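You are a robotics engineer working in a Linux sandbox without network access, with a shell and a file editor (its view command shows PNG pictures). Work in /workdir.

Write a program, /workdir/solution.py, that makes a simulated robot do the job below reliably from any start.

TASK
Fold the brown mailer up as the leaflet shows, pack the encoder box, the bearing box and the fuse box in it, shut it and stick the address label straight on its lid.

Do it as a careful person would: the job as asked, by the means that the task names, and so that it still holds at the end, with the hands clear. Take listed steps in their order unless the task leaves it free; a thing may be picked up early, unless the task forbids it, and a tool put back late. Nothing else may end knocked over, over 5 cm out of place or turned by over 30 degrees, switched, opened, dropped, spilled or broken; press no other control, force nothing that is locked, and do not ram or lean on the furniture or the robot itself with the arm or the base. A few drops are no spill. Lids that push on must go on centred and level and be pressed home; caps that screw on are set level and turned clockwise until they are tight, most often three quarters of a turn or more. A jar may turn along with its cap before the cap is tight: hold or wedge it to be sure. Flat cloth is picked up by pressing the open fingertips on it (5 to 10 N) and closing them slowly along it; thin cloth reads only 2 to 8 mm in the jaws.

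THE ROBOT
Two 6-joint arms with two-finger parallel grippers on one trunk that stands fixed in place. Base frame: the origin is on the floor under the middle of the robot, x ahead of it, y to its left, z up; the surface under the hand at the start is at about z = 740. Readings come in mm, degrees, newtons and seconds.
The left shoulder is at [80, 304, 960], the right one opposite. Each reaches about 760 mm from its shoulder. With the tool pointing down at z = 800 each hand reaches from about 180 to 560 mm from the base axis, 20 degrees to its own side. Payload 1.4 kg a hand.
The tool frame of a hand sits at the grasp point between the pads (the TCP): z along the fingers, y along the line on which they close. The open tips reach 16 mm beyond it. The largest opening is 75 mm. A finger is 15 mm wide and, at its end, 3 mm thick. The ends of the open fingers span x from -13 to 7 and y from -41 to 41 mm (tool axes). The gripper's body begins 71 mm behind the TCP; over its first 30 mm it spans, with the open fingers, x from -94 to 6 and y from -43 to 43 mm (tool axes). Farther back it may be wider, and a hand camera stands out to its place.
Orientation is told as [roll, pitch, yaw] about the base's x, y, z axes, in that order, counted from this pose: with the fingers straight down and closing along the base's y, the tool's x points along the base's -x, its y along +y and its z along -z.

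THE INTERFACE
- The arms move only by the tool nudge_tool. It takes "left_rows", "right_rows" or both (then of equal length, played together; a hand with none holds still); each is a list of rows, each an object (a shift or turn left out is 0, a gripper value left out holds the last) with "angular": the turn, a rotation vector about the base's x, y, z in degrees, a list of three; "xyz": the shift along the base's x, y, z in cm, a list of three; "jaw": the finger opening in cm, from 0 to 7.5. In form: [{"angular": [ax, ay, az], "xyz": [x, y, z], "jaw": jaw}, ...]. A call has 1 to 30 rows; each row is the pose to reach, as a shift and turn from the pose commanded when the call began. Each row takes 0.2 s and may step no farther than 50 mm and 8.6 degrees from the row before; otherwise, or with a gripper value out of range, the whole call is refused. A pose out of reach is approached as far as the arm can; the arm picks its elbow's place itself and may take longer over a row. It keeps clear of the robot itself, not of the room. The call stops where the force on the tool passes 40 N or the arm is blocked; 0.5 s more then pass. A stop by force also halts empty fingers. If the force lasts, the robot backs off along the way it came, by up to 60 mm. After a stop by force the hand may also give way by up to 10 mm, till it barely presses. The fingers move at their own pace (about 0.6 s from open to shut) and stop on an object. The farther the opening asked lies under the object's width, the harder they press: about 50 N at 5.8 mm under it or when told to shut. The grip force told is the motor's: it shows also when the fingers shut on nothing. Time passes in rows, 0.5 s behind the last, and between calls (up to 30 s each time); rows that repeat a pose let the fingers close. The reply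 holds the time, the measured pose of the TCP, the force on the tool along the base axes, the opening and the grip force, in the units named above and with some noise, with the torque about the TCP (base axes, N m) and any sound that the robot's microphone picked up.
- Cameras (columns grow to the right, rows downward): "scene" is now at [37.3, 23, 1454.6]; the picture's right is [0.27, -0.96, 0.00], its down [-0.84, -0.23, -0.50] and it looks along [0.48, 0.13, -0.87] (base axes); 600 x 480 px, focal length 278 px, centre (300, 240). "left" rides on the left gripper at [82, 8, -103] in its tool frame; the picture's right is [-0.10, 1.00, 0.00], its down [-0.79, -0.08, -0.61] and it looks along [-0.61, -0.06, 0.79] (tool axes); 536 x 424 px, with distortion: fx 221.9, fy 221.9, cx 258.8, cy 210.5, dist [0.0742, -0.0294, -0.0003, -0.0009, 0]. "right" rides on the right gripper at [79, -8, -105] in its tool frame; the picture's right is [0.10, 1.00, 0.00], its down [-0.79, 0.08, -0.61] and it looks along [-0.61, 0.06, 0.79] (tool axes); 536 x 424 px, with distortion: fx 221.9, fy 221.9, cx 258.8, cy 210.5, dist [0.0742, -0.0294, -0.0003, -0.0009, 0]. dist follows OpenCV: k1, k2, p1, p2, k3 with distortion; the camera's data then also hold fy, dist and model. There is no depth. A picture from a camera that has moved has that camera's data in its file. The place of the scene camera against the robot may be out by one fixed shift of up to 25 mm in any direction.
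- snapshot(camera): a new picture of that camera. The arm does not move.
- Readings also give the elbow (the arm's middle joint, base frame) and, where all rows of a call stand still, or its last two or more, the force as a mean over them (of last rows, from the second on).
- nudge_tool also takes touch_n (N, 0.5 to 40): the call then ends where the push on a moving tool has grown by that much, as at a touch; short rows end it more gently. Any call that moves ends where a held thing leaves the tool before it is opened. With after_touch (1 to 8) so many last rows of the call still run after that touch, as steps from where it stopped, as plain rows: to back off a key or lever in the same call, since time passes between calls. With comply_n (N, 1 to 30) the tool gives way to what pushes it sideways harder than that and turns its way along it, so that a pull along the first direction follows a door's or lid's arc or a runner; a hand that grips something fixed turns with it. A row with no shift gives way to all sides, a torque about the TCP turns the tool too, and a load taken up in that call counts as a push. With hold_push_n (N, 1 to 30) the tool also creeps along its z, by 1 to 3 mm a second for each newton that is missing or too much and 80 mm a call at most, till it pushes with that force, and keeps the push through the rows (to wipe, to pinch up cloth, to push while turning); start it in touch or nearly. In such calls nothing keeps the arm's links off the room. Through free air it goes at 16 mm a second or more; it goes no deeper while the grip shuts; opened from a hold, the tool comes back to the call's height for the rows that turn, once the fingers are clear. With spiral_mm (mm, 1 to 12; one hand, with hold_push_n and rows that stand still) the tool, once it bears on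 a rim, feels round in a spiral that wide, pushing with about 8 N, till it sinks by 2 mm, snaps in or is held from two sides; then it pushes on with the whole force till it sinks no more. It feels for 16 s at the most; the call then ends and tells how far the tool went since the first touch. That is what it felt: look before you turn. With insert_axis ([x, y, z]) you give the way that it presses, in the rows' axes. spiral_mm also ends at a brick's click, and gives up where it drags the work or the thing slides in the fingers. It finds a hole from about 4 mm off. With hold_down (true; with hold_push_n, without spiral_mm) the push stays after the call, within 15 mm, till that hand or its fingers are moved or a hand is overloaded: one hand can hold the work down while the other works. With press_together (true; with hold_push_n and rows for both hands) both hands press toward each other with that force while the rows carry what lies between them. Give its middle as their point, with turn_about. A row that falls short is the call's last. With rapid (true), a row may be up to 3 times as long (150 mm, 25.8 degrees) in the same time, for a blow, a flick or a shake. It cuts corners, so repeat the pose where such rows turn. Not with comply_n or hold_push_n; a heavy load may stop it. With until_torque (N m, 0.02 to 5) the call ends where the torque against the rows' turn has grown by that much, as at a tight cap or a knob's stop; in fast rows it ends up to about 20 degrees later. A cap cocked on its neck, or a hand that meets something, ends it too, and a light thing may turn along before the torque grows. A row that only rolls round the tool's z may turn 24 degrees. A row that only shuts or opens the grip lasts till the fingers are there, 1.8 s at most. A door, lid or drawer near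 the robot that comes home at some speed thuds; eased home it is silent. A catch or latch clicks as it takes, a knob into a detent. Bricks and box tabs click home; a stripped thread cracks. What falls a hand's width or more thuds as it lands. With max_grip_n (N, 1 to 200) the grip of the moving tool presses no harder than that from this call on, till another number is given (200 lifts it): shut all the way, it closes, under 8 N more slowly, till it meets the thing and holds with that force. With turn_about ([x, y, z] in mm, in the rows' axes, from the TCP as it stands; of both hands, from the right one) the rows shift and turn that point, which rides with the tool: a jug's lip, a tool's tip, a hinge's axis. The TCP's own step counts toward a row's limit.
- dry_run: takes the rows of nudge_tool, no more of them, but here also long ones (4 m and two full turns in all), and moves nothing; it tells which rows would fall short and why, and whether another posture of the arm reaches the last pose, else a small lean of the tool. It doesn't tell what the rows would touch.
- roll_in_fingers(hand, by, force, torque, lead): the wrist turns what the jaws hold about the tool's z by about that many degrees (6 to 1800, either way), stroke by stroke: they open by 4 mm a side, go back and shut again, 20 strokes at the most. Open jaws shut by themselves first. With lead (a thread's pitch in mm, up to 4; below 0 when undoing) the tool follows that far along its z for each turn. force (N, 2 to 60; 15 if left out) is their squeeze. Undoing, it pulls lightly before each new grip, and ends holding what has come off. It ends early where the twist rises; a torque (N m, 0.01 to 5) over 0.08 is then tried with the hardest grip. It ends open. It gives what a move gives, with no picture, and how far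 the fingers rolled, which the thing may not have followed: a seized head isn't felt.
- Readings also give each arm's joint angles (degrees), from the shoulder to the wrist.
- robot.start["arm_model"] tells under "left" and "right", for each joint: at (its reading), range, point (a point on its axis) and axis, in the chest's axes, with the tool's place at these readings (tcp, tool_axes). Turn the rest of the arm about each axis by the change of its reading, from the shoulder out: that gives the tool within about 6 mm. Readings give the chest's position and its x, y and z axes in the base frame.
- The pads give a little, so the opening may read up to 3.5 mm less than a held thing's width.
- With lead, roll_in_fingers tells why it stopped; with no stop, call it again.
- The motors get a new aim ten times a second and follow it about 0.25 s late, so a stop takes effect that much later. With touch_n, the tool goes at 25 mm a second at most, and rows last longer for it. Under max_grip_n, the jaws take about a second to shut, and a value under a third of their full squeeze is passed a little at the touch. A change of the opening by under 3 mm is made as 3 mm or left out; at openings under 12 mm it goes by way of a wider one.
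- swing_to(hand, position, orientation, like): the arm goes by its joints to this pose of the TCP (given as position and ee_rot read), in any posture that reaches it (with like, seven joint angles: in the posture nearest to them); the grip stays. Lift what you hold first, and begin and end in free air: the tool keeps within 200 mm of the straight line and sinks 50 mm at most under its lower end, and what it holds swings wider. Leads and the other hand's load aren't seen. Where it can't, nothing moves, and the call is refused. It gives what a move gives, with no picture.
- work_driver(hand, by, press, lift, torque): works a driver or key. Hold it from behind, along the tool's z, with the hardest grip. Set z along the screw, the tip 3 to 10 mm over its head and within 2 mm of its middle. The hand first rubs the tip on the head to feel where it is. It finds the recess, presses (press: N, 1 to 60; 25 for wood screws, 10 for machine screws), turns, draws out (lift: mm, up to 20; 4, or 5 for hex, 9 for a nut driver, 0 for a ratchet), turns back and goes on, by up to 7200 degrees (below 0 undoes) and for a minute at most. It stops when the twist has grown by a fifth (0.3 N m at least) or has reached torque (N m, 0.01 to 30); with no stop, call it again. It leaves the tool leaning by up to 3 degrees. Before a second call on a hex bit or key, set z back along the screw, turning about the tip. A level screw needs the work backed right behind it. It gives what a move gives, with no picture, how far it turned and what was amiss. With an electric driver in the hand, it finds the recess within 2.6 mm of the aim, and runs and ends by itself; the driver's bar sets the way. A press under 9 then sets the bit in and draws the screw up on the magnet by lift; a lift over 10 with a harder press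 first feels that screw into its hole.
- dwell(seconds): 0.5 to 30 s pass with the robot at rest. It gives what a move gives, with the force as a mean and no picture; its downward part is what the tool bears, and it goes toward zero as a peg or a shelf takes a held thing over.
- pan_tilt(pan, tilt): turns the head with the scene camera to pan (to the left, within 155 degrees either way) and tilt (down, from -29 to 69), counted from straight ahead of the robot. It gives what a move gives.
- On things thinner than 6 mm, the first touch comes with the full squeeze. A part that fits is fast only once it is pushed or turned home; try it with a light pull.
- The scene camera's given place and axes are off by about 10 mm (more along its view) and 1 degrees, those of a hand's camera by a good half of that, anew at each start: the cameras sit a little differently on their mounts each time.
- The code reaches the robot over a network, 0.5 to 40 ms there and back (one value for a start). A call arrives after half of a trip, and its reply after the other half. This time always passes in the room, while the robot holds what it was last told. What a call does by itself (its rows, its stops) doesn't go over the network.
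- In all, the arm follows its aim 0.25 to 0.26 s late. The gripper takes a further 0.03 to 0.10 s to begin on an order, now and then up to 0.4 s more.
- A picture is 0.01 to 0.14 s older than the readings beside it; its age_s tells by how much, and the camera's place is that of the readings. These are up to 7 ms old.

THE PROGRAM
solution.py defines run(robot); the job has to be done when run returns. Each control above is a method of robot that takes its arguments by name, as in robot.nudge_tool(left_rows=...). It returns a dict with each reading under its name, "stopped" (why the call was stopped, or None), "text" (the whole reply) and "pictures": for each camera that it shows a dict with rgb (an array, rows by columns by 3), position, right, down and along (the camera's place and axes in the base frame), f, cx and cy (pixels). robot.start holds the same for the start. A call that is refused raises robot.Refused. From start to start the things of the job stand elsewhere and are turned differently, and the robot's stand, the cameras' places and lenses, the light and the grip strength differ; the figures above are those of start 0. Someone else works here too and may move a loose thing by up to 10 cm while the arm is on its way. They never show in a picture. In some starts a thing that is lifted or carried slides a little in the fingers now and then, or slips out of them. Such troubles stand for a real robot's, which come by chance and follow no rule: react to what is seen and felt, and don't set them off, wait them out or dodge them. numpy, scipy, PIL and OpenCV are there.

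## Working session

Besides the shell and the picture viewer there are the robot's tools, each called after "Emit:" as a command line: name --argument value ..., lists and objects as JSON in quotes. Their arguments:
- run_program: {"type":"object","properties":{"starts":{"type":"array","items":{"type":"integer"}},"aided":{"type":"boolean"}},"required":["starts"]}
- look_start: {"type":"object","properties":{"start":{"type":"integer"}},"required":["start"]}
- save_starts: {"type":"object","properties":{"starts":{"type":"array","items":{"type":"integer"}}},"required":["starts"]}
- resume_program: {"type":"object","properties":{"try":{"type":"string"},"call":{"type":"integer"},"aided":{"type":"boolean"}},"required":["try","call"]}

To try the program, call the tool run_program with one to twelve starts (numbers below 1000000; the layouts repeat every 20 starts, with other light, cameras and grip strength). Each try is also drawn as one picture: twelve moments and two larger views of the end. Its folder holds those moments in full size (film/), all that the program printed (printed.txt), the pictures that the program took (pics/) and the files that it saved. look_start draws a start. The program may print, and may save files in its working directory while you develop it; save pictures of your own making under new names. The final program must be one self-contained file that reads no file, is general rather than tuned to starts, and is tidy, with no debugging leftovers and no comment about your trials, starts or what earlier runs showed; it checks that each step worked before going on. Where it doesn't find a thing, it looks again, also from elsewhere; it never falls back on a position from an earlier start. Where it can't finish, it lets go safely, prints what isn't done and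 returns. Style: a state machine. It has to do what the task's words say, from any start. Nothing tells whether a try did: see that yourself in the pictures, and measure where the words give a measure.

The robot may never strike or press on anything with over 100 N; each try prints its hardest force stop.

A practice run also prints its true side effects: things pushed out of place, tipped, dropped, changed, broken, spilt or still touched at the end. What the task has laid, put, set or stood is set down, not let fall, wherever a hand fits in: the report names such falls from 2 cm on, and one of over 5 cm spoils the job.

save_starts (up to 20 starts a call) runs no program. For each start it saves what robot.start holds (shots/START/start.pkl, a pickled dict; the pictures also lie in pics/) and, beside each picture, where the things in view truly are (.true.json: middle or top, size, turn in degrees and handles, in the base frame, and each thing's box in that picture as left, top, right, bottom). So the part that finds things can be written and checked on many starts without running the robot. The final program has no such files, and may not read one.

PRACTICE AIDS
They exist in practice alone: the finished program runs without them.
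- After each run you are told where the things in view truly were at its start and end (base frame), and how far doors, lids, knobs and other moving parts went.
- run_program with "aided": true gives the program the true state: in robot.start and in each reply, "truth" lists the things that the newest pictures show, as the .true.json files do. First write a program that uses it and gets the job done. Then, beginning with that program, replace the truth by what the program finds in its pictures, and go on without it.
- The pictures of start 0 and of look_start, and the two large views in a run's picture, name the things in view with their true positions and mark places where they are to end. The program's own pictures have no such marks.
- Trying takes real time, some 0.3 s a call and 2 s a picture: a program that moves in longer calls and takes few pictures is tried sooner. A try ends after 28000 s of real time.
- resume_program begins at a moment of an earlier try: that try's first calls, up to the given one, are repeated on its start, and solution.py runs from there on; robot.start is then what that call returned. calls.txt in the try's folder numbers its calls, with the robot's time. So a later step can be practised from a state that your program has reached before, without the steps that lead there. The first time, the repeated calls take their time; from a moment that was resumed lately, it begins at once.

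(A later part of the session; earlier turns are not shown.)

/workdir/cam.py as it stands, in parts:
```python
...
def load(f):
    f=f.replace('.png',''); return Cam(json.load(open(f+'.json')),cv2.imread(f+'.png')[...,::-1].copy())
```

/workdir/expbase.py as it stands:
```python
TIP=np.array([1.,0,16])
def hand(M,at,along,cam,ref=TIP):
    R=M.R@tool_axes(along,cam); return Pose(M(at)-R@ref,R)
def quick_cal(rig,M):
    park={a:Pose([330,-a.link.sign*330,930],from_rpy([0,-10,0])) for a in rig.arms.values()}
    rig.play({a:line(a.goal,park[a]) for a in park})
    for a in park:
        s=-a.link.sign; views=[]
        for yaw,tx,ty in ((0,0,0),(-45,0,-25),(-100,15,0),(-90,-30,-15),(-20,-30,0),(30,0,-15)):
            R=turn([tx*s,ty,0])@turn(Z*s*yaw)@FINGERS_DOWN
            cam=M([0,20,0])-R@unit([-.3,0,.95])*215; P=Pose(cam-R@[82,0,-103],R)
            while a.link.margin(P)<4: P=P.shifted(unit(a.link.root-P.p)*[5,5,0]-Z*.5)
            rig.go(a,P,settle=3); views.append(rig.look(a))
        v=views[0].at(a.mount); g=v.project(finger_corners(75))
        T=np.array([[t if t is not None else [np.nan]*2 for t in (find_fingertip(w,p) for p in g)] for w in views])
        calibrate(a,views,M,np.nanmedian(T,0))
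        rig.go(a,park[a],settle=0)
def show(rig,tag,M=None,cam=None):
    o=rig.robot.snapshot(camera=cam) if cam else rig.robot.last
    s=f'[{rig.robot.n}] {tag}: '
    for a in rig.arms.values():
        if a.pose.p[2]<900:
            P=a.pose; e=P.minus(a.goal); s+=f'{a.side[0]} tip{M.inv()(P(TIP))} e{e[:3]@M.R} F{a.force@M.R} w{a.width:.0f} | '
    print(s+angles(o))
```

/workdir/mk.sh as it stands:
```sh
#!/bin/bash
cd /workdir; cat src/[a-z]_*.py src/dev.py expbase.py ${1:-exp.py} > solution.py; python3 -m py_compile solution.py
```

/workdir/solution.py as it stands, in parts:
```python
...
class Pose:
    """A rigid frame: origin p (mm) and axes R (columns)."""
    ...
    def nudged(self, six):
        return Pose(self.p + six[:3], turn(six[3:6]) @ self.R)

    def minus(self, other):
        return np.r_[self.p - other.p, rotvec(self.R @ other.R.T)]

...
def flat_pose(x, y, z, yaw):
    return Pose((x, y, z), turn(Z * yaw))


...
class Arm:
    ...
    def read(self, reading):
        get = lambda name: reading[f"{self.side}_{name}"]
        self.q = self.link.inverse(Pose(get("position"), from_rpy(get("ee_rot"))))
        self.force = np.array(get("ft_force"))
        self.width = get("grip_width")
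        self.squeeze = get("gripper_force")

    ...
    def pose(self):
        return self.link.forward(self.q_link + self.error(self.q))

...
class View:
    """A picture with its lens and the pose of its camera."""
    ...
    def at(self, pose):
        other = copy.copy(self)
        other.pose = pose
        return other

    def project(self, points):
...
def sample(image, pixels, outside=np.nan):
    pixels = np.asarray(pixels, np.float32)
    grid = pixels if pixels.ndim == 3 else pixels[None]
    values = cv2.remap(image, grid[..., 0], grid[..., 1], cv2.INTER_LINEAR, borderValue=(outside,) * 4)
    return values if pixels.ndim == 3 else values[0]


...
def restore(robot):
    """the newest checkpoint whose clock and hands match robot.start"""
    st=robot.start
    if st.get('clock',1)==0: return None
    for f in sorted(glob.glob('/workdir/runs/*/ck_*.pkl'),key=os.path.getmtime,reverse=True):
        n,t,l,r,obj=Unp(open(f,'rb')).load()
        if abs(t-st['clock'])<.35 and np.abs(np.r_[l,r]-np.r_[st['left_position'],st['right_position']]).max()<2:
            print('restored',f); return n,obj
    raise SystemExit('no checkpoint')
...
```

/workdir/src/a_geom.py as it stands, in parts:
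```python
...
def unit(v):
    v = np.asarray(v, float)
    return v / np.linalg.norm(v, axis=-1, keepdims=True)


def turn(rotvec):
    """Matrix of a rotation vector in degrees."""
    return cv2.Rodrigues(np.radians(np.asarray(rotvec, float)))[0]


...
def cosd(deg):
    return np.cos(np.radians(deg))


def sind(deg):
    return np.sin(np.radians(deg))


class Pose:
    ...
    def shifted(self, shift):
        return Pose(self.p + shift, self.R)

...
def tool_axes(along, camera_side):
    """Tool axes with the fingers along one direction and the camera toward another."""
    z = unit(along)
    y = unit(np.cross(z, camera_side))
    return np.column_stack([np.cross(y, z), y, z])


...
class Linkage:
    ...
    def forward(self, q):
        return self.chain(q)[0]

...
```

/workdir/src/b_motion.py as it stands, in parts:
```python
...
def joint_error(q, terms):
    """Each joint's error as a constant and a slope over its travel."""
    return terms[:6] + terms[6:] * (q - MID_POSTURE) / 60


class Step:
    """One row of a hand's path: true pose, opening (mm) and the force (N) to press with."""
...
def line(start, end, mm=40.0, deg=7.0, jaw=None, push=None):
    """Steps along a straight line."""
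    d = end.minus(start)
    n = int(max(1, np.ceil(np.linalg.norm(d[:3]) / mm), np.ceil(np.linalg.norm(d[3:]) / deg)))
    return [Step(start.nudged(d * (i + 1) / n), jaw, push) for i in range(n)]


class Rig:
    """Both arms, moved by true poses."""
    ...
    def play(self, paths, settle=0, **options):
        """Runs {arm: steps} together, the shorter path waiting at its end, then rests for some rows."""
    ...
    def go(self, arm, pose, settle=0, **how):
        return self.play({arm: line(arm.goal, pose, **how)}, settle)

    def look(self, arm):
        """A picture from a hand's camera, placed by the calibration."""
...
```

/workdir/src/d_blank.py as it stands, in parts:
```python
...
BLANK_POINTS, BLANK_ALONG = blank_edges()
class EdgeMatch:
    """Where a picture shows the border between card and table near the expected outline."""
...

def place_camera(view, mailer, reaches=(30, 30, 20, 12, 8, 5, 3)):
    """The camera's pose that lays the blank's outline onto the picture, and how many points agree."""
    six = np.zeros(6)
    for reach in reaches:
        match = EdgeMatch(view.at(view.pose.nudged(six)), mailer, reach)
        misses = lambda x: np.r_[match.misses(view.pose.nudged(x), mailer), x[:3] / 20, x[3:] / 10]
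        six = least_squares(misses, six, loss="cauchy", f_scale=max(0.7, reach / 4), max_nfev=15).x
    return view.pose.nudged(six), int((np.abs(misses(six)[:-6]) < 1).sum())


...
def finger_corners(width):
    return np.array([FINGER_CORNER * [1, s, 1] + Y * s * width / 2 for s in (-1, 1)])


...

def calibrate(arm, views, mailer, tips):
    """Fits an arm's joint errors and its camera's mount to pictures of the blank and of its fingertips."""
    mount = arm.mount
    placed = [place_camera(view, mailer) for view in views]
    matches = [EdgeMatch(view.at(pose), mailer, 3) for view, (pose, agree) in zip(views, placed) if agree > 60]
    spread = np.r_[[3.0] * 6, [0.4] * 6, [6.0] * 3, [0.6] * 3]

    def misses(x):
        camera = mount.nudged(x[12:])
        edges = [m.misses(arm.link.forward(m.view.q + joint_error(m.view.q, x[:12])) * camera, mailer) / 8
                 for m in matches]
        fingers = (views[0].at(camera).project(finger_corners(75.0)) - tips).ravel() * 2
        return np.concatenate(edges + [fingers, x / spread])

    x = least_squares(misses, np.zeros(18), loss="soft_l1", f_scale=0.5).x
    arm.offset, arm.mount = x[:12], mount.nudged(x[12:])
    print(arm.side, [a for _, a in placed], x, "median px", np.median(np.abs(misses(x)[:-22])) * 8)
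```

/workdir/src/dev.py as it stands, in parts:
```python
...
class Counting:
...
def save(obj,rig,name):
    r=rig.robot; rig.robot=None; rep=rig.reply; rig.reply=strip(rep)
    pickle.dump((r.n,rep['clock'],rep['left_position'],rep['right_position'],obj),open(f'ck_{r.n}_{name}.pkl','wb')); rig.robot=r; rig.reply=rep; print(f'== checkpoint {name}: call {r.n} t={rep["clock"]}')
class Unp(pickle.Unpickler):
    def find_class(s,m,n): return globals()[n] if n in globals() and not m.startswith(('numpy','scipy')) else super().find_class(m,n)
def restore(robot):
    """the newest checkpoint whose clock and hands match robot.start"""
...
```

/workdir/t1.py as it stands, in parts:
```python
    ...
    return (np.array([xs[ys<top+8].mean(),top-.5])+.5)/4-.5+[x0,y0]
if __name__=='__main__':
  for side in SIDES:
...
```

```bash
cd /workdir; cat $(ls -d runs/* | tail -1)/printed.txt | head -24; ls $(ls -d runs/* | tail -1)/pics/*.png | xargs -n1 basename | tr '\n' ' '
```

```text
left [99, 111, 83, 144, 121, 129] [ 1.6 -2.8  4.6 -4.6  1.6 -0.1  0.6  0.3 -0.8 -0.1 -0.2 -0.   5.2  4.5 -3.  -0.   0.2 -0.6] median px 0.8488800347855838
right [11, 123, 28, 145, 131, 122] [-2.   3.9 -5.9  7.1 -0.2 -3.  -0.7 -0.   0.8 -0.4  0.8  0.3  3.  -3.8  1.3 -0.1  0.2 -0.7] median px 0.8582203411633416
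Traceback (most recent call last):
  File "solution.py", line 537, in run
    save((rig,M),rig,'cal')
    ~~~~^^^^^^^^^^^^^^^^^^^
  File "solution.py", line 497, in save
    pickle.dump((r.n,rep['clock'],rep['left_position'],rep['right_position'],obj),open(f'ck_{r.n}_{name}.pkl','wb')); rig.robot=r; rig.reply=rep; print(f'== checkpoint {name}: call {r.n} t={rep["clock"]}')
    ~~~~~~~~~~~^^^^^^^^^^^^^^^^^^^^^^^^^^^^^^^^^^^^^^^^^^^^^^^^^^^^^^^^^^^^^^^^^^^^^^^^^^^^^^^^^^^^^^^^^^^^^^^^^^^^^
_pickle.PicklingError: Can't pickle <class '<run_path>.Rig'>: import of module '<run_path>' failed
000_left.png 000_right.png 000_scene.png 003_left.png 006_left.png 008_left.png 011_left.png 013_left.png 016_left.png 020_right.png 022_right.png 025_right.png 027_right.png 030_right.png 032_right.png 
```

```bash
cd /workdir; python3 - <<'E'
s=open('src/dev.py').read()
s=s.replace("pickle.dump((r.n,rep['clock'],rep['left_position'],rep['right_position'],obj),open(f'ck_{r.n}_{name}.pkl','wb'))","dump((r.n,rep['clock'],rep['left_position'],rep['right_position'],obj),f'ck_{r.n}_{name}.pkl')")
s=s.replace('''class Unp(pickle.Unpickler):
    def find_class(s,m,n): return globals()[n] if n in globals() and not m.startswith(('numpy','scipy')) else super().find_class(m,n)
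''','''class Pk(pickle.Pickler):
    def persistent_id(s,o): return o.__name__ if isinstance(o,type) and globals().get(o.__name__) is o and o.__module__==Pose.__module__ else None
class Unp(pickle.Unpickler):
    def persistent_load(s,n): return globals()[n]
def dump(o,f):
    with open(f,'wb') as h: Pk(h).dump(o)
def undump(f): return Unp(open(f,'rb')).load()
''')
open('src/dev.py','w').write(s)
s=open('src/d_blank.py').read()
s=s.replace('''def place_camera(view, mailer, reaches=(30, 30, 20, 12, 8, 5, 3)):
    """The camera's pose that lays the blank's outline onto the picture, and how many points agree."""
    six = np.zeros(6)
''','''def outline_contrast(view, mailer, gap=6.0):
    """How much warmer the picture is just inside the expected outline than just outside it."""
    inward = np.cross(Z, BLANK_ALONG) * gap
    inner, outer = (view.project(mailer(BLANK_POINTS + s * inward)) for s in (1, -1))
    step = np.nan_to_num(sample(view.warmth, inner) - sample(view.warmth, outer))
    light = sample(view.light, inner, 0), sample(view.light, outer, 0)
    return np.clip(step, -0.25, 0.25)[np.minimum(*light) > 0.55 * np.maximum(*light)].sum()


def place_camera(view, mailer, swing=10, reaches=(16, 12, 8, 5, 3)):
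    """The camera's pose that lays the blank's outline onto the picture, and how many points agree."""
    grid = np.arange(-swing, swing + 0.1, 1.25)
    six = max((np.r_[0, 0, 0, view.pose.R @ [a, b, 0]] for a in grid for b in grid),
              key=lambda x: outline_contrast(view.at(view.pose.nudged(x)), mailer))
''')
open('src/d_blank.py','w').write(s)
E
./mk.sh; python3 - <<'E'
from solution import *
import json,time
M=flat_pose(381,39,743,-93.6)
def lv(f): 
    d=json.load(open(f+'.json')); d['rgb']=cv2.imread(f+'.png')[...,::-1]; return View(d)
for f in sorted(glob.glob('runs/006_start4/pics/0[1-3]*.json')):
    v=lv(f[:-5]); t=time.time(); P,n=place_camera(v,M); print(f[-14:],n,P.minus(v.pose),round(time.time()-t,2))
dump((M,),'/tmp/a.pkl'); print(undump('/tmp/a.pkl')[0].p)
E
```

```text
/011_left.json 144 [-3.2  4.3  6.8 -1.  -3.9 -0.4] 0.06
/013_left.json 122 [-12.    3.3  -3.7   0.4  -4.5  -1. ] 0.07
/016_left.json 129 [-18.9   0.3  -2.1  -1.2  -4.2  -0.9] 0.06
020_right.json 40 [-25.8  -3.2 -32.6 -10.8   1.5  -0.6] 0.07
022_right.json 122 [ 15.8 -16.8   1.5  -6.1   3.3   1. ] 0.07
025_right.json 74 [ 26.3 -12.3   2.6  -4.8   3.6   0.7] 0.06
027_right.json 146 [ 13.6 -13.6  -7.3  -4.7   3.5   1.3] 0.06
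030_right.json 133 [  9.9 -11.2   2.7  -3.2   4.1   1.6] 0.07
032_right.json 123 [  7.2 -15.   -6.8  -4.4   3.6   0.8] 0.07
[381.  39. 743.]
```

Emit:
run_program --starts '[4]' --aided true

```text
start 4: the program ran to its end; ended at 90 s after 67 calls; force stops 0; side effects: parcel left side is still touched; picture: runs/007_start4/film.png
truly, at the start (base frame, mm): brown mailer middle [381.0, 39.0, 741.0], turned -94.0 degrees; encoder box middle [578.0, 373.0, 748.0], turned 28.0 degrees; brown mailer inside top [385.0, 39.0, 743.0], turned -94.0 degrees; bearing box middle [576.0, 457.0, 748.0], turned 180.0 degrees; fuse box middle [517.0, 258.0, 748.0], turned -120.0 degrees; address label middle [377.0, -287.0, 815.0], turned -67.0 degrees; label feeder middle [420.0, -268.0, 777.0], turned -67.0 degrees; brown mailer right inner wall middle [368.0, -165.0, 741.0], turned to -0.0 degrees (shut 90.0, open 0.0); brown mailer right wall top middle [371.0, -126.0, 741.0], turned to -0.0 degrees (shut 90.0, open 0.0); brown mailer right outer wall middle [373.0, -86.0, 741.0], turned to -0.0 degrees (shut 90.0, open 0.0); brown mailer right front ear middle [293.0, -61.0, 741.0], turned to -0.0 degrees (shut 90.0, open 0.0); brown mailer right back ear middle [456.0, -71.0, 741.0], turned to 0.0 degrees (shut 90.0, open 0.0); brown mailer left inner wall middle [394.0, 242.0, 741.0], turned to -0.0 degrees (shut 90.0, open 0.0); brown mailer right lid wing middle [537.0, -74.0, 741.0], turned to 0.0 degrees (shut 90.0, open 0.0)
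truly, at the end (base frame, mm): brown mailer middle [381.0, 39.0, 741.0], turned -94.0 degrees; encoder box middle [578.0, 373.0, 748.0], turned 28.0 degrees; brown mailer inside top [385.0, 38.0, 743.0], turned -94.0 degrees; bearing box middle [576.0, 457.0, 748.0], turned 180.0 degrees; address label middle [377.0, -287.0, 815.0], turned -67.0 degrees; brown mailer left wall top middle [392.0, 203.0, 741.0], turned to 0.9 degrees (shut 90.0, open 0.0); brown mailer left outer wall middle [389.0, 163.0, 741.0], turned to -0.1 degrees (shut 90.0, open 0.0); brown mailer left inner wall middle [394.0, 242.0, 742.0], turned to -0.0 degrees (shut 90.0, open 0.0); brown mailer left back ear middle [469.0, 139.0, 741.0], turned to 0.0 degrees (shut 90.0, open 0.0); brown mailer left front ear middle [307.0, 149.0, 741.0], turned to 0.0 degrees (shut 90.0, open 0.0); brown mailer front wall middle [299.0, 44.0, 741.0], turned to 0.0 degrees (shut 90.0, open 0.0); brown mailer right front ear middle [293.0, -61.0, 742.0], turned to -0.0 degrees (shut 90.0, open 0.0); brown mailer left lid wing middle [550.0, 132.0, 741.0], turned to 0.0 degrees (shut 90.0, open 0.0); brown mailer back wall middle [464.0, 33.0, 742.0], turned to -0.0 degrees (shut 90.0, open 0.0); brown mailer right outer wall middle [373.0, -86.0, 742.0], turned to -0.0 degrees (shut 90.0, open 0.0); brown mailer right wall top middle [371.0, -126.0, 742.0], turned to -0.0 degrees (shut 90.0, open 0.0)
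truly, parts that move: brown mailer right inner wall turns from 90 (shut) to 0 (open) degrees: -0 at the start, -0 to -0 on the way, -0 at the end; brown mailer right wall top turns from 90 (shut) to 0 (open) degrees: -0 at the start, -0 to -0 on the way, -0 at the end; brown mailer right outer wall turns from 90 (shut) to 0 (open) degrees: -0 at the start, -0 to -0 on the way, -0 at the end; brown mailer right front ear turns from 90 (shut) to 0 (open) degrees: -0 at the start, -0 to -0 on the way, -0 at the end; brown mailer right back ear turns from 90 (shut) to 0 (open) degrees: 0 at the start, 0 to 0 on the way, -0 at the end; brown mailer left inner wall turns from 90 (shut) to 0 (open) degrees: -0 at the start, -0 to -0 on the way, -0 at the end; brown mailer right lid wing turns from 90 (shut) to 0 (open) degrees: 0 at the start, 0 to 0 on the way, 0 at the end; brown mailer left wall top turns from 90 (shut) to 0 (open) degrees: -0 at the start, -0 to 0.9 on the way, 0.9 at the end
. 0.] F[-2.1  0.2  1. ] w30 | M[381, 39, 741] -94 t0 Lt=1
[53] at edge: l tip[-143.4    0.9    3.2] e[ 1.5  0.9 23.2] F[-1.6 -3.5 19.6] w0 | r tip[  28.5 -118.    64.8] e[0. 0. 0.] F[-2.1  0.2  1. ] w30 | M[381, 39, 741] -94 t0 Lt=1
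call cut short: None ["right hand out of reach, approached as far as the arm can: row 1 (row 1: the arm would meet the robot's body; short by 14.0 mm and 1.0 degrees)"]
[54] z0: l tip[-143.4    0.9    3.2] e[ 1.5  0.9 23.2] F[-1.9 -2.8 20. ] w0 | r tip[  28.6 -118.    64.8] e[0. 0. 0.] F[-1.7  0.5  1. ] w30 | M[381, 39, 741] -94 t0 Lt=1
call cut short: None ["right hand out of reach, approached as far as the arm can: row 1 (row 1: the arm would meet the robot's body; short by 14.0 mm and 1.0 degrees)"]
[55] z5: l tip[-143.4    0.9    3.2] e[ 1.5  0.9 23.2] F[-1.7 -3.9 20.2] w0 | r tip[  28.7 -118.    64.8] e[0. 0. 0.] F[-2.  -0.4  1.1] w30 | M[381, 39, 741] -94 t0 Lt=1
call cut short: None ["right hand out of reach, approached as far as the arm can: row 1 (row 1: the arm would meet the robot's body; short by 14.0 mm and 1.0 degrees)"]
[56] z10: l tip[-143.5    0.9    3.2] e[ 1.4  0.9 23.2] F[-2.2 -3.6 19.5] w0 | r tip[  28.7 -118.    64.7] e[0. 0. 0.] F[-2.2  0.3 -0.2] w30 | M[381, 39, 741] -94 t0 Lt=1
call cut short: None ["right hand out of reach, approached as far as the arm can: row 1 (row 1: the arm would meet the robot's body; short by 13.0 mm and 1.0 degrees)"]
[57] z20: l tip[-143.5    0.9    3.2] e[ 1.4  0.9 23.2] F[-1.9 -3.6 20. ] w0 | r tip[  28.  -117.1   65. ] e[0. 0. 0.] F[-2.2  0.7  1.2] w30 | M[381, 39, 741] -94 t0 Lt=1
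[58] up: l tip[-143.5    0.9    3.2] e[ 1.4  0.9 23.2] F[-1.9 -3.6 20. ] w0 | r tip[  28.  -117.1   65. ] e[0. 0. 0.] F[-2.2  0.7  1.2] w30 | M[381, 39, 741] -94 t0 Lt=1
[60] arc45: l tip[-143.3    0.9    3.2] e[ 1.6  0.9 23.2] F[-1.6 -3.3 19.7] w0 | r tip[ 27.8 -67.9  47.4] e[-2.   3.6  1.3] F[ 2.6 -1.4 -1.1] w30 | M[381, 39, 741] -94 t0 
[62] arc90: l tip[-143.3    1.     3.2] e[ 1.6  1.  23.2] F[-2.4 -3.5 18.4] w0 | r tip[ 34.4 -62.9  42.8] e[  4.2   0.  -15.2] F[-4.8  3.1 -1.7] w30 | M[381, 39, 741] -94 t0 Lt=1
== checkpoint up: call 62 t=84.2
[65] released: l tip[-143.4    1.     3.2] e[ 1.5  1.  23.2] F[-1.9 -3.4 19.1] w0 | r tip[ 25.  -57.1 115.4] e[-4.5  5.6 -2.6] F[ 0.3  0.1 -1.4] w75 | M[381, 39, 741] -94 t0 Lt=1
[67] later: l tip[-143.4    1.     3.2] e[ 1.5  1.  23.2] F[-1.9 -3.4 19.1] w0 | r tip[ 25.  -57.1 115.4] e[-4.5  5.6 -2.6] F[ 0.3  0.1 -1.4] w75 | M[381, 39, 741] -94 t0 Lt=1
```

```bash
cd /workdir; cat $(ls -d runs/* | tail -1)/printed.txt | head -30; ls $(ls -d runs/* | tail -1)/pics/*.png | xargs -n1 basename | tr '\n' ' '
```

```text
left [104, 111, 92, 148, 121, 126] [ 1.6 -2.8  4.5 -4.5  1.5 -0.1  0.6  0.3 -0.8 -0.2 -0.2 -0.   5.4  4.7 -2.9 -0.   0.1 -0.6] median px 0.8545883684212567
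right [23, 125, 73, 141, 133, 37] [-2.1  3.6 -5.3  6.4 -0.3 -3.4 -1.2 -0.1  0.8 -0.8  0.4 -0.3  2.3 -3.8 -0.2 -0.1  0.9 -0.6] median px 1.33637853401863
== checkpoint cal: call 28 t=46.9
[32] hover: l tip[-144.6   -1.8   30.3] e[ 0.4 -1.6  0.2] F[-0.7 -4.9  1.2] w0 | r tip[35.8 -3.  91.8] e[-4.  -2.9  1.8] F[ 5.1 -4.9 -1.3] w0 | M[381, 39, 741] -94 t0 
[33] z6: l tip[-144.8   -0.2    4.5] e[ 0.2 -0.1 -1.5] F[-0.7  0.3  1.9] w0 | r tip[35.7 -2.9 91.8] e[-4.2 -2.9  1.8] F[ 4.6 -5.8 -0.3] w0 | M[381, 39, 741] -94 t0 
     dq [-0.1  1.1  0.9 -1.3  0.2 -0.1]
[34] z3: l tip[-144.7    1.1    4.3] e[0.2 1.  1.3] F[ 1.1 -1.1  3. ] w0 | r tip[35.6 -2.8 91.8] e[-4.3 -2.8  1.8] F[ 5.  -4.  -0.1] w0 | M[381, 39, 741] -94 t0 
     dq [-0.1  1.1  0.9 -1.5  0.2 -0.7]
[35] z1: l tip[-144.6    1.1    4.1] e[0.4 1.1 3.1] F[-0.7 -0.1  4.2] w0 | r tip[35.4 -2.9 91.8] e[-4.4 -2.8  1.8] F[ 4.9 -4.5 -0.4] w0 | M[381, 39, 741] -94 t0 
     dq [-0.   1.8  0.6 -1.8  0.2  1.1]
[36] z-1: l tip[-144.6    1.5    4. ] e[0.3 1.4 5. ] F[-0.4 -0.   6.1] w0 | r tip[35.6 -2.6 91.8] e[-4.2 -2.5  1.8] F[ 4.1 -4.7 -0.4] w0 | M[381, 39, 741] -94 t0 
     dq [-0.   2.1  1.1 -2.1  0.2  0.7]
[37] z-3: l tip[-144.5    1.5    3.9] e[0.4 1.4 6.9] F[ 0.3 -0.2  7.2] w0 | r tip[35.7 -2.5 91.8] e[-4.2 -2.4  1.8] F[ 4.5 -4.3  0.5] w0 | M[381, 39, 741] -94 t0 
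     dq [-0.   2.4  1.2 -2.4  0.1  0.4]
[38] z-6: l tip[-144.8    1.4    3.8] e[0.1 1.4 9.8] F[-0.2  0.1  9.8] w0 | r tip[35.5 -2.5 91.8] e[-4.3 -2.5  1.8] F[ 3.6 -5.5 -0.3] w0 | M[381, 39, 741] -94 t0 
     dq [ 0.1  2.8  1.2 -2.9  0.2 -1.2]
[39] z-10: l tip[-144.7    1.4    3.6] e[ 0.3  1.4 13.6] F[-1.  -3.8 12.7] w0 | r tip[35.5 -2.5 91.9] e[-4.3 -2.5  1.9] F[ 3.9 -3.5 -1.1] w0 | M[381, 39, 741] -94 t0 
     dq [ 0.   3.3  1.5 -3.8  0.1 -0.8]
[40] z-15: l tip[-144.8    1.7    3.5] e[ 0.2  1.6 18.5] F[-1.  -4.2 15.5] w0 | r tip[35.5 -2.5 91.9] e[-4.4 -2.4  1.9] F[ 3.8 -3.7  0.1] w0 | M[381, 39, 741] -94 t0 
     dq [ 0.   4.   1.6 -4.6  0.1 -0.5]
[41] z-20: l tip[-143.7    0.9    3.2] e[ 1.3  0.9 23.2] F[-2.1 -3.9 18.8] w0 | r tip[35.3 -2.5 91.9] e[-4.5 -2.4  1.9] F[ 4.8 -3.1 -1.4] w0 | M[381, 39, 741] -94 t0 Lt=1
     dq [-0.1  4.8  1.5 -5.3  0.1 -0.4]
call cut short: None ["right hand out of reach, approached as far as the arm can: row 1 (row 1: the arm would meet the robot's body; short by 31.0 mm and 2.0 degrees)"]
[44] hover: l tip[-143.6    0.9    3.2] e[ 1.4  0.9 23.2] F[-2.2 -3.1 19.6] w0 | r tip[  28.5 -118.3   65.3] e[0. 0. 0.] F[-2.5 -0.6  1.1] w30 | M[381, 39, 741] -94 t0 Lt=1
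call cut short: None ["right hand out of reach, approached as far as the arm can: row 1 (row 1: the arm would meet the robot's body; short by 17.0 mm and 2.0 degrees)"]
[45] z2: l tip[-143.6    0.9    3.2] e[ 1.4  0.9 23.2] F[-1.3 -4.  19.7] w0 | r tip[  28.2 -118.    65.1] e[0. 0. 0.] F[-1.3 -0.5  1.1] w30 | M[381, 39, 741] -94 t0 Lt=1
call cut short: None ["right hand out of reach, approached as far as the arm can: row 1 (row 1: the arm would meet the robot's body; short by 19.0 mm and 1.0 degrees)"]
[46] z-1: l tip[-143.6    0.9    3.2] e[ 1.4  0.9 23.2] F[-1.7 -3.9 19.9] w0 | r tip[  28.3 -118.    65.1] e[0. 0. 0.] F[-2.7  0.1  1.3] w30 | M[381, 39, 741] -94 t0 Lt=1
call cut short: None ["right hand out of reach, approached as far as the arm can: row 1 (row 1: the arm would meet the robot's body; short by 19.0 mm and 1.0 degrees)"]
[47] z-3: l tip[-143.6    0.9    3.2] e[ 1.4  0.9 23.2] F[-1.1 -4.  19.4] w0 | r tip[  28.3 -118.    65.1] e[0. 0. 0.] F[-1.1  0.2  1.1] w30 | M[381, 39, 741] -94 t0 Lt=1
000_left.png 000_right.png 000_scene.png 003_left.png 006_left.png 008_left.png 011_left.png 013_left.png 016_left.png 020_right.png 022_right.png 025_right.png 027_right.png 030_right.png 032_right.png 039_left.png 055_scene.png 065_right.png 070_right.png 073_scene.png 075_scene.png 078_scene.png 080_scene.png 
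```

```bash
cd /workdir; cat > vt.py <<'E'
from solution import *
import json,time,sys
def lv(f):
    f=f.replace('.png','').replace('.json',''); d=json.load(open(f+'.json')); d['rgb']=cv2.imread(f+'.png')[...,::-1].copy(); return View(d)
def last(k=-1): return sorted(glob.glob('/workdir/runs/*'))[k]
def sheet(ims,cols,out='v/a.png',scale=1):
    h=max(i.shape[0] for i in ims); w=max(i.shape[1] for i in ims)
    ims=[np.pad(i,((0,h-i.shape[0]),(0,w-i.shape[1]),(0,0))) for i in ims]
    while len(ims)%cols: ims.append(ims[0]*0)
    S=np.vstack([np.hstack(ims[i:i+cols]) for i in range(0,len(ims),cols)])
    cv2.imwrite(out,cv2.resize(S,None,fx=scale,fy=scale,interpolation=cv2.INTER_AREA if scale<1 else cv2.INTER_CUBIC)[...,::-1])
def gam(i,g=.7): return (255*(i/255.)**g).astype('u1')
def pic(f,crop=(130,90,470,360)):
    im=gam(cv2.imread(f)[...,::-1])
    if 'scene' in f: im=cv2.resize(im[crop[1]:crop[3],crop[0]:crop[2]],(536,424),interpolation=cv2.INTER_CUBIC)
    else: im=im[::-1,::-1]
    im=np.ascontiguousarray(im); cv2.putText(im,os.path.basename(f)[:-4],(4,416),0,.55,(255,255,0),2); return im
if __name__=='__main__':
    # vt.py run from to [cols] [scale]
    a=sys.argv; d=last() if a[1]=='.' else glob.glob(f'/workdir/runs/{a[1]}*')[0]
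    fs=[f for f in sorted(glob.glob(d+'/pics/*.png'),key=lambda f:int(os.path.basename(f).split('_')[0])) if int(a[2])<=int(os.path.basename(f).split('_')[0])<=int(a[3])]
    print(len(fs)); sheet([pic(f) for f in fs],int(a[4]) if len(a)>4 else 3,scale=float(a[5]) if len(a)>5 else .8)
E
python3 - <<'E'
from vt import *
d=last(); M=flat_pose(381,39,743,-93.6); ims=[]
for n in ('020_right','032_right'):
    v=lv(f'{d}/pics/{n}'); P,k=place_camera(v,M); im=gam(v.rgb)
    for p in v.at(P).project(M(BLANK_POINTS)): cv2.circle(im,tuple(p.astype(int)),1,(0,255,0),-1)
    ims.append(im[::-1,::-1])
ims.append(pic(d+'/pics/039_left.png')); ims.append(pic(d+'/pics/055_scene.png'))
sheet(ims,2)
E
```

```text
(no output)
```

View /workdir/v/a.png

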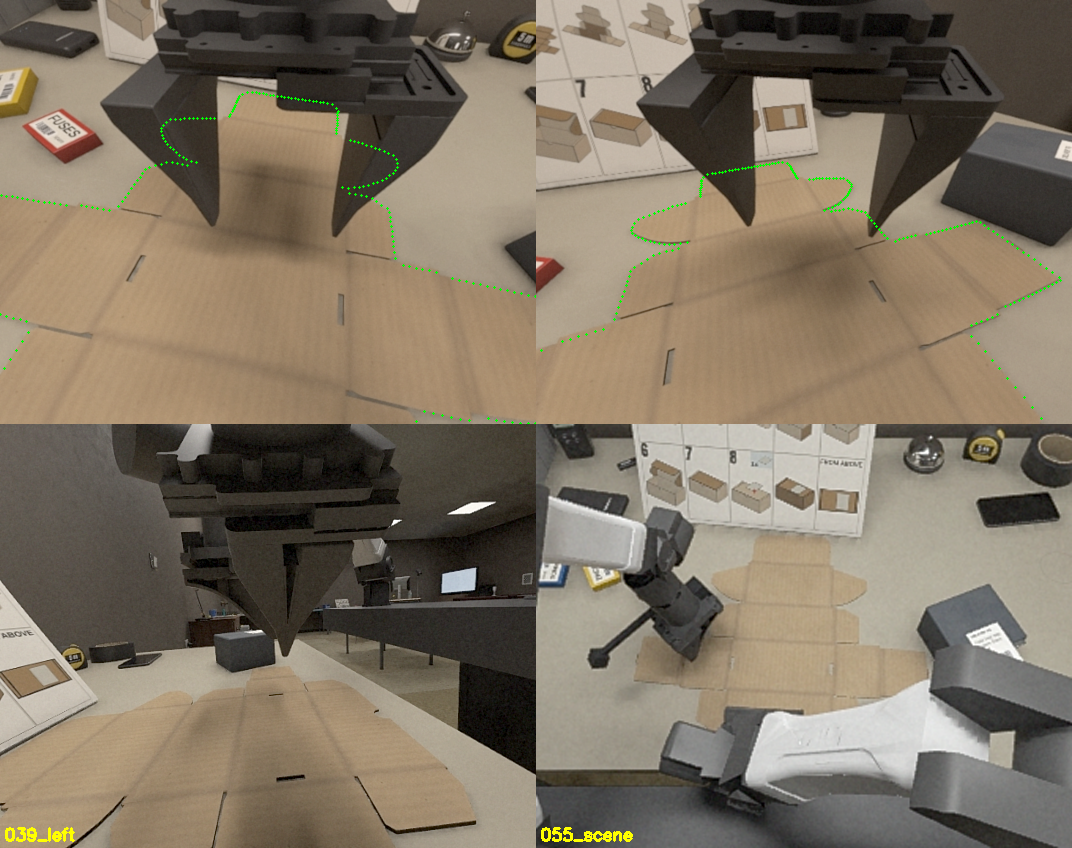

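```bash
cd /workdir; python3 - <<'E'
s=open('src/d_blank.py').read()
a=s.index('def calibrate(')
s=s[:a]+'''def calibrate(arm, views, mailer, tips):
    """Fits an arm's joint errors and its camera's mount to pictures of the blank and of its fingertips."""
    mount = arm.mount
    spread = np.r_[[3.0] * 6, [0.5] * 6, [6.0] * 3, [0.6] * 3]

    def camera(x, view):
        return arm.link.forward(view.q + joint_error(view.q, x[:12])) * mount.nudged(x[12:])

    def misses(x):
        edges = [m.misses(camera(x, m.view), mailer) / 8 for m in matches]
        fingers = (views[0].at(mount.nudged(x[12:])).project(finger_corners(75.0)) - tips).ravel() * 2
        return np.concatenate(edges + [fingers, x / spread])

    x = np.zeros(18)
    placed = [place_camera(view, mailer) for view in views]
    for _ in range(2):
        enough = max(50, 0.5 * max(agree for _, agree in placed))
        matches = [EdgeMatch(view.at(pose), mailer, 3) for view, (pose, agree) in zip(views, placed) if agree > enough]
        x = least_squares(misses, x, loss="soft_l1", f_scale=0.3).x
        placed = [place_camera(view.at(camera(x, view)), mailer, 0, (8, 5, 3)) for view in views]
    arm.offset, arm.mount = x[:12], mount.nudged(x[12:])
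    print(arm.side, [a for _, a in placed], x, "median px", np.median(np.abs(misses(x)[:-22])) * 8)

'''
open('src/d_blank.py','w').write(s)
s=open('expbase.py').read()
s=s.replace("cam=M([0,20,0])-R@unit([-.3,0,.95])*215","cam=M([0,30,0])-R@unit([-.3,0,.95])*275")
s=s.replace("P=P.shifted(unit(a.link.root-P.p)*[5,5,0]-Z*.5)","P=Pose(P.p+unit(a.link.root-P.p)*[3,3,0],turn(np.cross(P.R[:,2],unit((P.p-a.link.root)*[1,1,0])))@P.R)")
s+='''
def touch(rig,arm,P,depth=7):
    """P: pose at which the tip should just touch. returns height error"""
    rig.play({arm:line(arm.goal,P.shifted(Z*6))+line(P.shifted(Z*6),P.shifted(-Z*depth),mm=5)},settle=1)
    dz=arm.pose.p[2]-P.p[2]
    if dz<-depth+4: rig.go(arm,P.shifted(-Z*(depth+6)),mm=4,settle=1); dz=arm.pose.p[2]-P.p[2]
    return dz+.3
'''
open('expbase.py','w').write(s)
E
cat > exp.py <<'E'
def run(robot):
    robot=Counting(robot); rig=Rig(robot); M=flat_pose(381,39,743,-93.6); L,R=rig.left,rig.right
    quick_cal(rig,M)
    save((rig,M),rig,'cal')
    rig.play({R:line(R.goal,hand(M,[30,0,50],-Z,-Y),jaw=0),L:line(L.goal,hand(M,[-130,0,110],unit([.3,0,-.9]),-X),jaw=75)},settle=3)
    v=rig.look(L); dump((v.pose,R.pose),'side.pkl')
    rig.go(R,hand(M,[30,0,50],-Z,X),jaw=30,settle=3)
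    v=rig.look(L); dump((v.pose,R.pose),'side2.pkl')
    rig.go(L,hand(M,[-145,0,30],unit([.3,0,-1]),-X-Y),jaw=0)
    print('touch',touch(rig,L,hand(M,[-145,0,0],unit([.3,0,-1]),-X-Y),16)); show(rig,'hold',M)
    dz=0
    def fp(v,z,t): 
        al=np.array([0,sind(t),-cosd(t)]); y=tool_axes(al,X)[:,1]; return hand(M,[30,v,z+dz],al,X,TIP+Y*16.5*(1 if y[1]<0 else -1))
    rig.go(R,fp(-132,40,15),jaw=30); dz=touch(rig,R,fp(-132,-3,15)); print('dz',dz)
    save((rig,M,dz),rig,'down')
    for v in (-132,-124,-119,-114,-109): rig.go(R,fp(v,-6,15),mm=4); show(rig,f'v{v}',M)
    show(rig,'at edge',M,'right')
    for z in (0,5,10,20): rig.go(R,fp(-109,z,15),mm=4); show(rig,f'z{z}',M)
    show(rig,'up',M,'right')
    def arc(a): return fp(-46.5-58*cosd(a),58*sind(a),15*(1-a/90))
    for a0,a1 in ((20,45),(45,90)):
        rig.play({R:[Step(arc(a)) for a in np.arange(a0,a1+1,5)]}); show(rig,f'arc{a1}',M,'scene')
    save((rig,M),rig,'up')
    rig.go(R,R.goal,jaw=75,settle=2); rig.go(R,R.goal.shifted(Z*60)); show(rig,'released',M,'scene')
    robot.dwell(seconds=3); show(rig,'later',M,'scene')
E
./mk.sh
```

```text
(no output)
```

Emit:
run_program --starts '[4]' --aided true

```text
start 4: the program ran to its end; ended at 79 s after 55 calls; force stops 0; side effects: parcel left side is still touched; picture: runs/008_start4/film.png
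truly, at the start (base frame, mm): brown mailer middle [381.0, 39.0, 741.0], turned -94.0 degrees; encoder box middle [578.0, 373.0, 748.0], turned 28.0 degrees; brown mailer inside top [385.0, 39.0, 743.0], turned -94.0 degrees; bearing box middle [576.0, 457.0, 748.0], turned 180.0 degrees; fuse box middle [517.0, 258.0, 748.0], turned -120.0 degrees; address label middle [377.0, -287.0, 815.0], turned -67.0 degrees; label feeder middle [420.0, -268.0, 777.0], turned -67.0 degrees; brown mailer right inner wall middle [368.0, -165.0, 741.0], turned to -0.0 degrees (shut 90.0, open 0.0); brown mailer right wall top middle [371.0, -126.0, 741.0], turned to -0.0 degrees (shut 90.0, open 0.0); brown mailer right outer wall middle [373.0, -86.0, 741.0], turned to -0.0 degrees (shut 90.0, open 0.0); brown mailer right front ear middle [293.0, -61.0, 741.0], turned to -0.0 degrees (shut 90.0, open 0.0); brown mailer right back ear middle [456.0, -71.0, 741.0], turned to 0.0 degrees (shut 90.0, open 0.0); brown mailer left inner wall middle [394.0, 242.0, 741.0], turned to -0.0 degrees (shut 90.0, open 0.0); brown mailer right lid wing middle [537.0, -74.0, 741.0], turned to 0.0 degrees (shut 90.0, open 0.0)
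truly, at the end (base frame, mm): brown mailer middle [384.0, 38.0, 741.0], turned -93.0 degrees; encoder box middle [578.0, 373.0, 748.0], turned 28.0 degrees; brown mailer inside top [388.0, 38.0, 743.0], turned -93.0 degrees; bearing box middle [576.0, 457.0, 748.0], turned 180.0 degrees; fuse box middle [517.0, 258.0, 748.0], turned -120.0 degrees; brown mailer left wall top middle [391.0, 203.0, 741.0], turned to 0.9 degrees (shut 90.0, open 0.0); brown mailer left outer wall middle [389.0, 163.0, 741.0], turned to -0.1 degrees (shut 90.0, open 0.0); brown mailer left inner wall middle [393.0, 242.0, 742.0], turned to -0.0 degrees (shut 90.0, open 0.0); brown mailer left back ear middle [470.0, 139.0, 742.0], turned to 0.0 degrees (shut 90.0, open 0.0); brown mailer left front ear middle [307.0, 147.0, 742.0], turned to 0.0 degrees (shut 90.0, open 0.0); brown mailer front wall middle [301.0, 42.0, 741.0], turned to 0.0 degrees (shut 90.0, open 0.0); brown mailer right front ear middle [297.0, -63.0, 742.0], turned to 0.0 degrees (shut 90.0, open 0.0); brown mailer right outer wall middle [378.0, -87.0, 742.0], turned to -0.0 degrees (shut 90.0, open 0.0); brown mailer left lid wing middle [551.0, 134.0, 742.0], turned to 0.0 degrees (shut 90.0, open 0.0); brown mailer back wall middle [467.0, 34.0, 742.0], turned to -0.0 degrees (shut 90.0, open 0.0); brown mailer right wall top middle [376.0, -127.0, 742.0], turned to -0.0 degrees (shut 90.0, open 0.0)
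truly, parts that move: brown mailer right inner wall turns from 90 (shut) to 0 (open) degrees: -0 at the start, -0 to -0 on the way, -0 at the end; brown mailer right wall top turns from 90 (shut) to 0 (open) degrees: -0 at the start, -0 to -0 on the way, -0 at the end; brown mailer right outer wall turns from 90 (shut) to 0 (open) degrees: -0 at the start, -0 to -0 on the way, -0 at the end; brown mailer right front ear turns from 90 (shut) to 0 (open) degrees: -0 at the start, -0 to -0 on the way, 0 at the end; brown mailer right back ear turns from 90 (shut) to 0 (open) degrees: 0 at the start, 0 to 0 on the way, 0 at the end; brown mailer left inner wall turns from 90 (shut) to 0 (open) degrees: -0 at the start, -0 to -0 on the way, -0 at the end; brown mailer right lid wing turns from 90 (shut) to 0 (open) degrees: 0 at the start, 0 to 0 on the way, 0 at the end; brown mailer left wall top turns from 90 (shut) to 0 (open) degrees: -0 at the start, -0 to 0.9 on the way, 0.9 at the end
 -0.4 19.8] F[-1.5 -1.9 16.7] w0 | r tip[  34.5 -120.7    0.1] e[  3.7 -12.5   2.4] F[ 5.6 -6.1  9.5] w30 | M[381, 39, 741] -94 t0 Lt=1
[38] v-119: l tip[-145.3   -0.5    3.8] e[-0.2 -0.4 19.8] F[-2.3 -1.6 17.4] w0 | r tip[  35.2 -119.7   -0.3] e[  4.4 -16.3   2.1] F[ 3.5 -4.8  5.7] w30 | M[381, 39, 741] -94 t0 Lt=1
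[39] v-114: l tip[-145.1   -0.4    3.9] e[-0.1 -0.3 19.9] F[-0.1 -1.4 18.6] w0 | r tip[  30.8 -105.6    0.7] e[ 0.4 -7.6  3.1] F[ 4.  -2.9  0.7] w30 | M[383, 38, 741] -93 t0 Lt=1
[40] v-109: l tip[-144.9   -0.3    3.9] e[ 0.  -0.2 19.9] F[-1.9 -2.1 17.9] w0 | r tip[  30.6 -104.    -0.6] e[  0.3 -10.9   1.8] F[ 5.2 -4.1  2.8] w30 | M[383, 38, 741] -93 t0 Lt=1
[41] at edge: l tip[-144.9   -0.3    3.9] e[ 0.  -0.2 19.9] F[-1.9 -2.1 17.9] w0 | r tip[  30.6 -104.    -0.6] e[  0.3 -10.9   1.8] F[ 5.2 -4.1  2.8] w30 | M[383, 38, 741] -93 t0 Lt=1
[42] z0: l tip[-144.9   -0.3    3.9] e[ 0.  -0.2 19.9] F[-1.7 -1.1 16.2] w0 | r tip[  28.4 -104.6   -0. ] e[ -1.9 -11.4  -3.6] F[-2.6 -0.4  1.3] w30 | M[383, 38, 741] -93 t0 Lt=1
[43] z5: l tip[-144.8   -0.3    3.9] e[ 0.2 -0.2 19.9] F[-1.6 -1.9 17.5] w0 | r tip[  28.3 -104.5   -0. ] e[ -1.9 -11.3  -8.6] F[-2.7 -1.9 -2.1] w30 | M[383, 38, 741] -93 t0 Lt=1
[44] z10: l tip[-144.8   -0.3    3.9] e[ 0.2 -0.2 19.9] F[-1.7 -2.5 17.8] w0 | r tip[  34.5 -104.     1.2] e[  3.9 -10.8 -12.4] F[-1.4 -0.3 -2.1] w30 | M[384, 38, 741] -93 t0 Lt=1
[45] z20: l tip[-144.9   -0.3    3.9] e[ 0.1 -0.2 19.9] F[-1.7 -2.1 17.9] w0 | r tip[  30.5 -100.    13. ] e[  0.   -7.  -10.6] F[ 0.2 -0.7 -2.3] w30 | M[384, 38, 741] -93 t0 Lt=1
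[46] up: l tip[-144.9   -0.3    3.9] e[ 0.1 -0.2 19.9] F[-1.7 -2.1 17.9] w0 | r tip[  30.5 -100.    13. ] e[  0.   -7.  -10.6] F[ 0.2 -0.7 -2.3] w30 | M[384, 38, 741] -93 t0 Lt=1
[48] arc45: l tip[-144.9   -0.3    3.9] e[ 0.1 -0.2 19.9] F[-1.5 -2.8 16.7] w0 | r tip[ 29.4 -74.2  35.9] e[-1.  -3.3 -6.7] F[ 5.8 -2.   0.6] w30 | M[384, 38, 741] -93 t0 Lt=1
[50] arc90: l tip[-144.9   -0.2    3.9] e[ 0.  -0.1 19.9] F[-1.8 -2.6 17.3] w0 | r tip[ 29.3 -33.1  50.9] e[-1.1 -3.4 -6.4] F[ 4.5 -5.1  0.7] w30 | M[384, 38, 741] -93 t0 Lt=1
== checkpoint up: call 50 t=73.2
[53] released: l tip[-144.7   -0.2    3.9] e[ 0.2 -0.1 19.9] F[-1.6 -1.8 17.3] w0 | r tip[ 26.1 -30.7 109.7] e[-4.1 -1.1 -7.6] F[-0.3  0.2 -1.3] w75 | M[384, 38, 741] -93 t0 Lt=1
[55] later: l tip[-144.7   -0.2    3.9] e[ 0.2 -0.1 19.9] F[-1.6 -1.8 17.3] w0 | r tip[ 26.1 -30.7 109.7] e[-4.1 -1.1 -7.6] F[-0.3  0.2 -1.3] w75 | M[384, 38, 741] -93 t0 Lt=1
```

```bash
cd /workdir; cat $(ls -d runs/* | tail -1)/printed.txt | head -9; python3 vt.py . 34 200 3
```

```text
left [157, 137, 150, 163, 147, 143] [ 1.6 -2.6  4.2 -4.1  1.4 -0.1  0.6  1.  -0.6 -0.3 -0.4  0.1  5.1  4.8 -2.4  0.1  0.  -0.5] median px 0.7653812440196415
right [143, 136, 144, 189, 160, 143] [-1.7  5.4 -7.2  7.9  0.2 -2.8 -0.5 -0.2  0.3 -1.   2.1  0.2  5.  -1.4 -0.8  0.4  0.1 -0.3] median px 1.241608324124193
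== checkpoint cal: call 27 t=45.8
call cut short: None ['right hand out of reach, approached as far as the arm can: row 7 (row 7: the arm would meet the other arm; short by 0.0 mm and 3.0 degrees)']
touch 4.239559007063735
[33] hold: l tip[-145.1   -0.7    3.9] e[-0.1 -0.6 19.9] F[-0.7 -1.5 15.4] w0 | r tip[29.  -1.7 52.7] e[-0.  0.  0.] F[ 4.4 -3.   0.3] w30 | M[381, 39, 741] -94 t0 
dz -0.6460817450499234
== checkpoint down: call 35 t=60.1
[36] v-132: l tip[-145.3   -0.5    3.8] e[-0.2 -0.4 19.8] F[-2.2 -2.1 17.5] w0 | r tip[  33.7 -121.5    0.7] e[ 3.  -5.7  3. ] F[-4.6 -0.4  6.6] w30 | M[381, 39, 741] -94 t0 Lt=1
8
```

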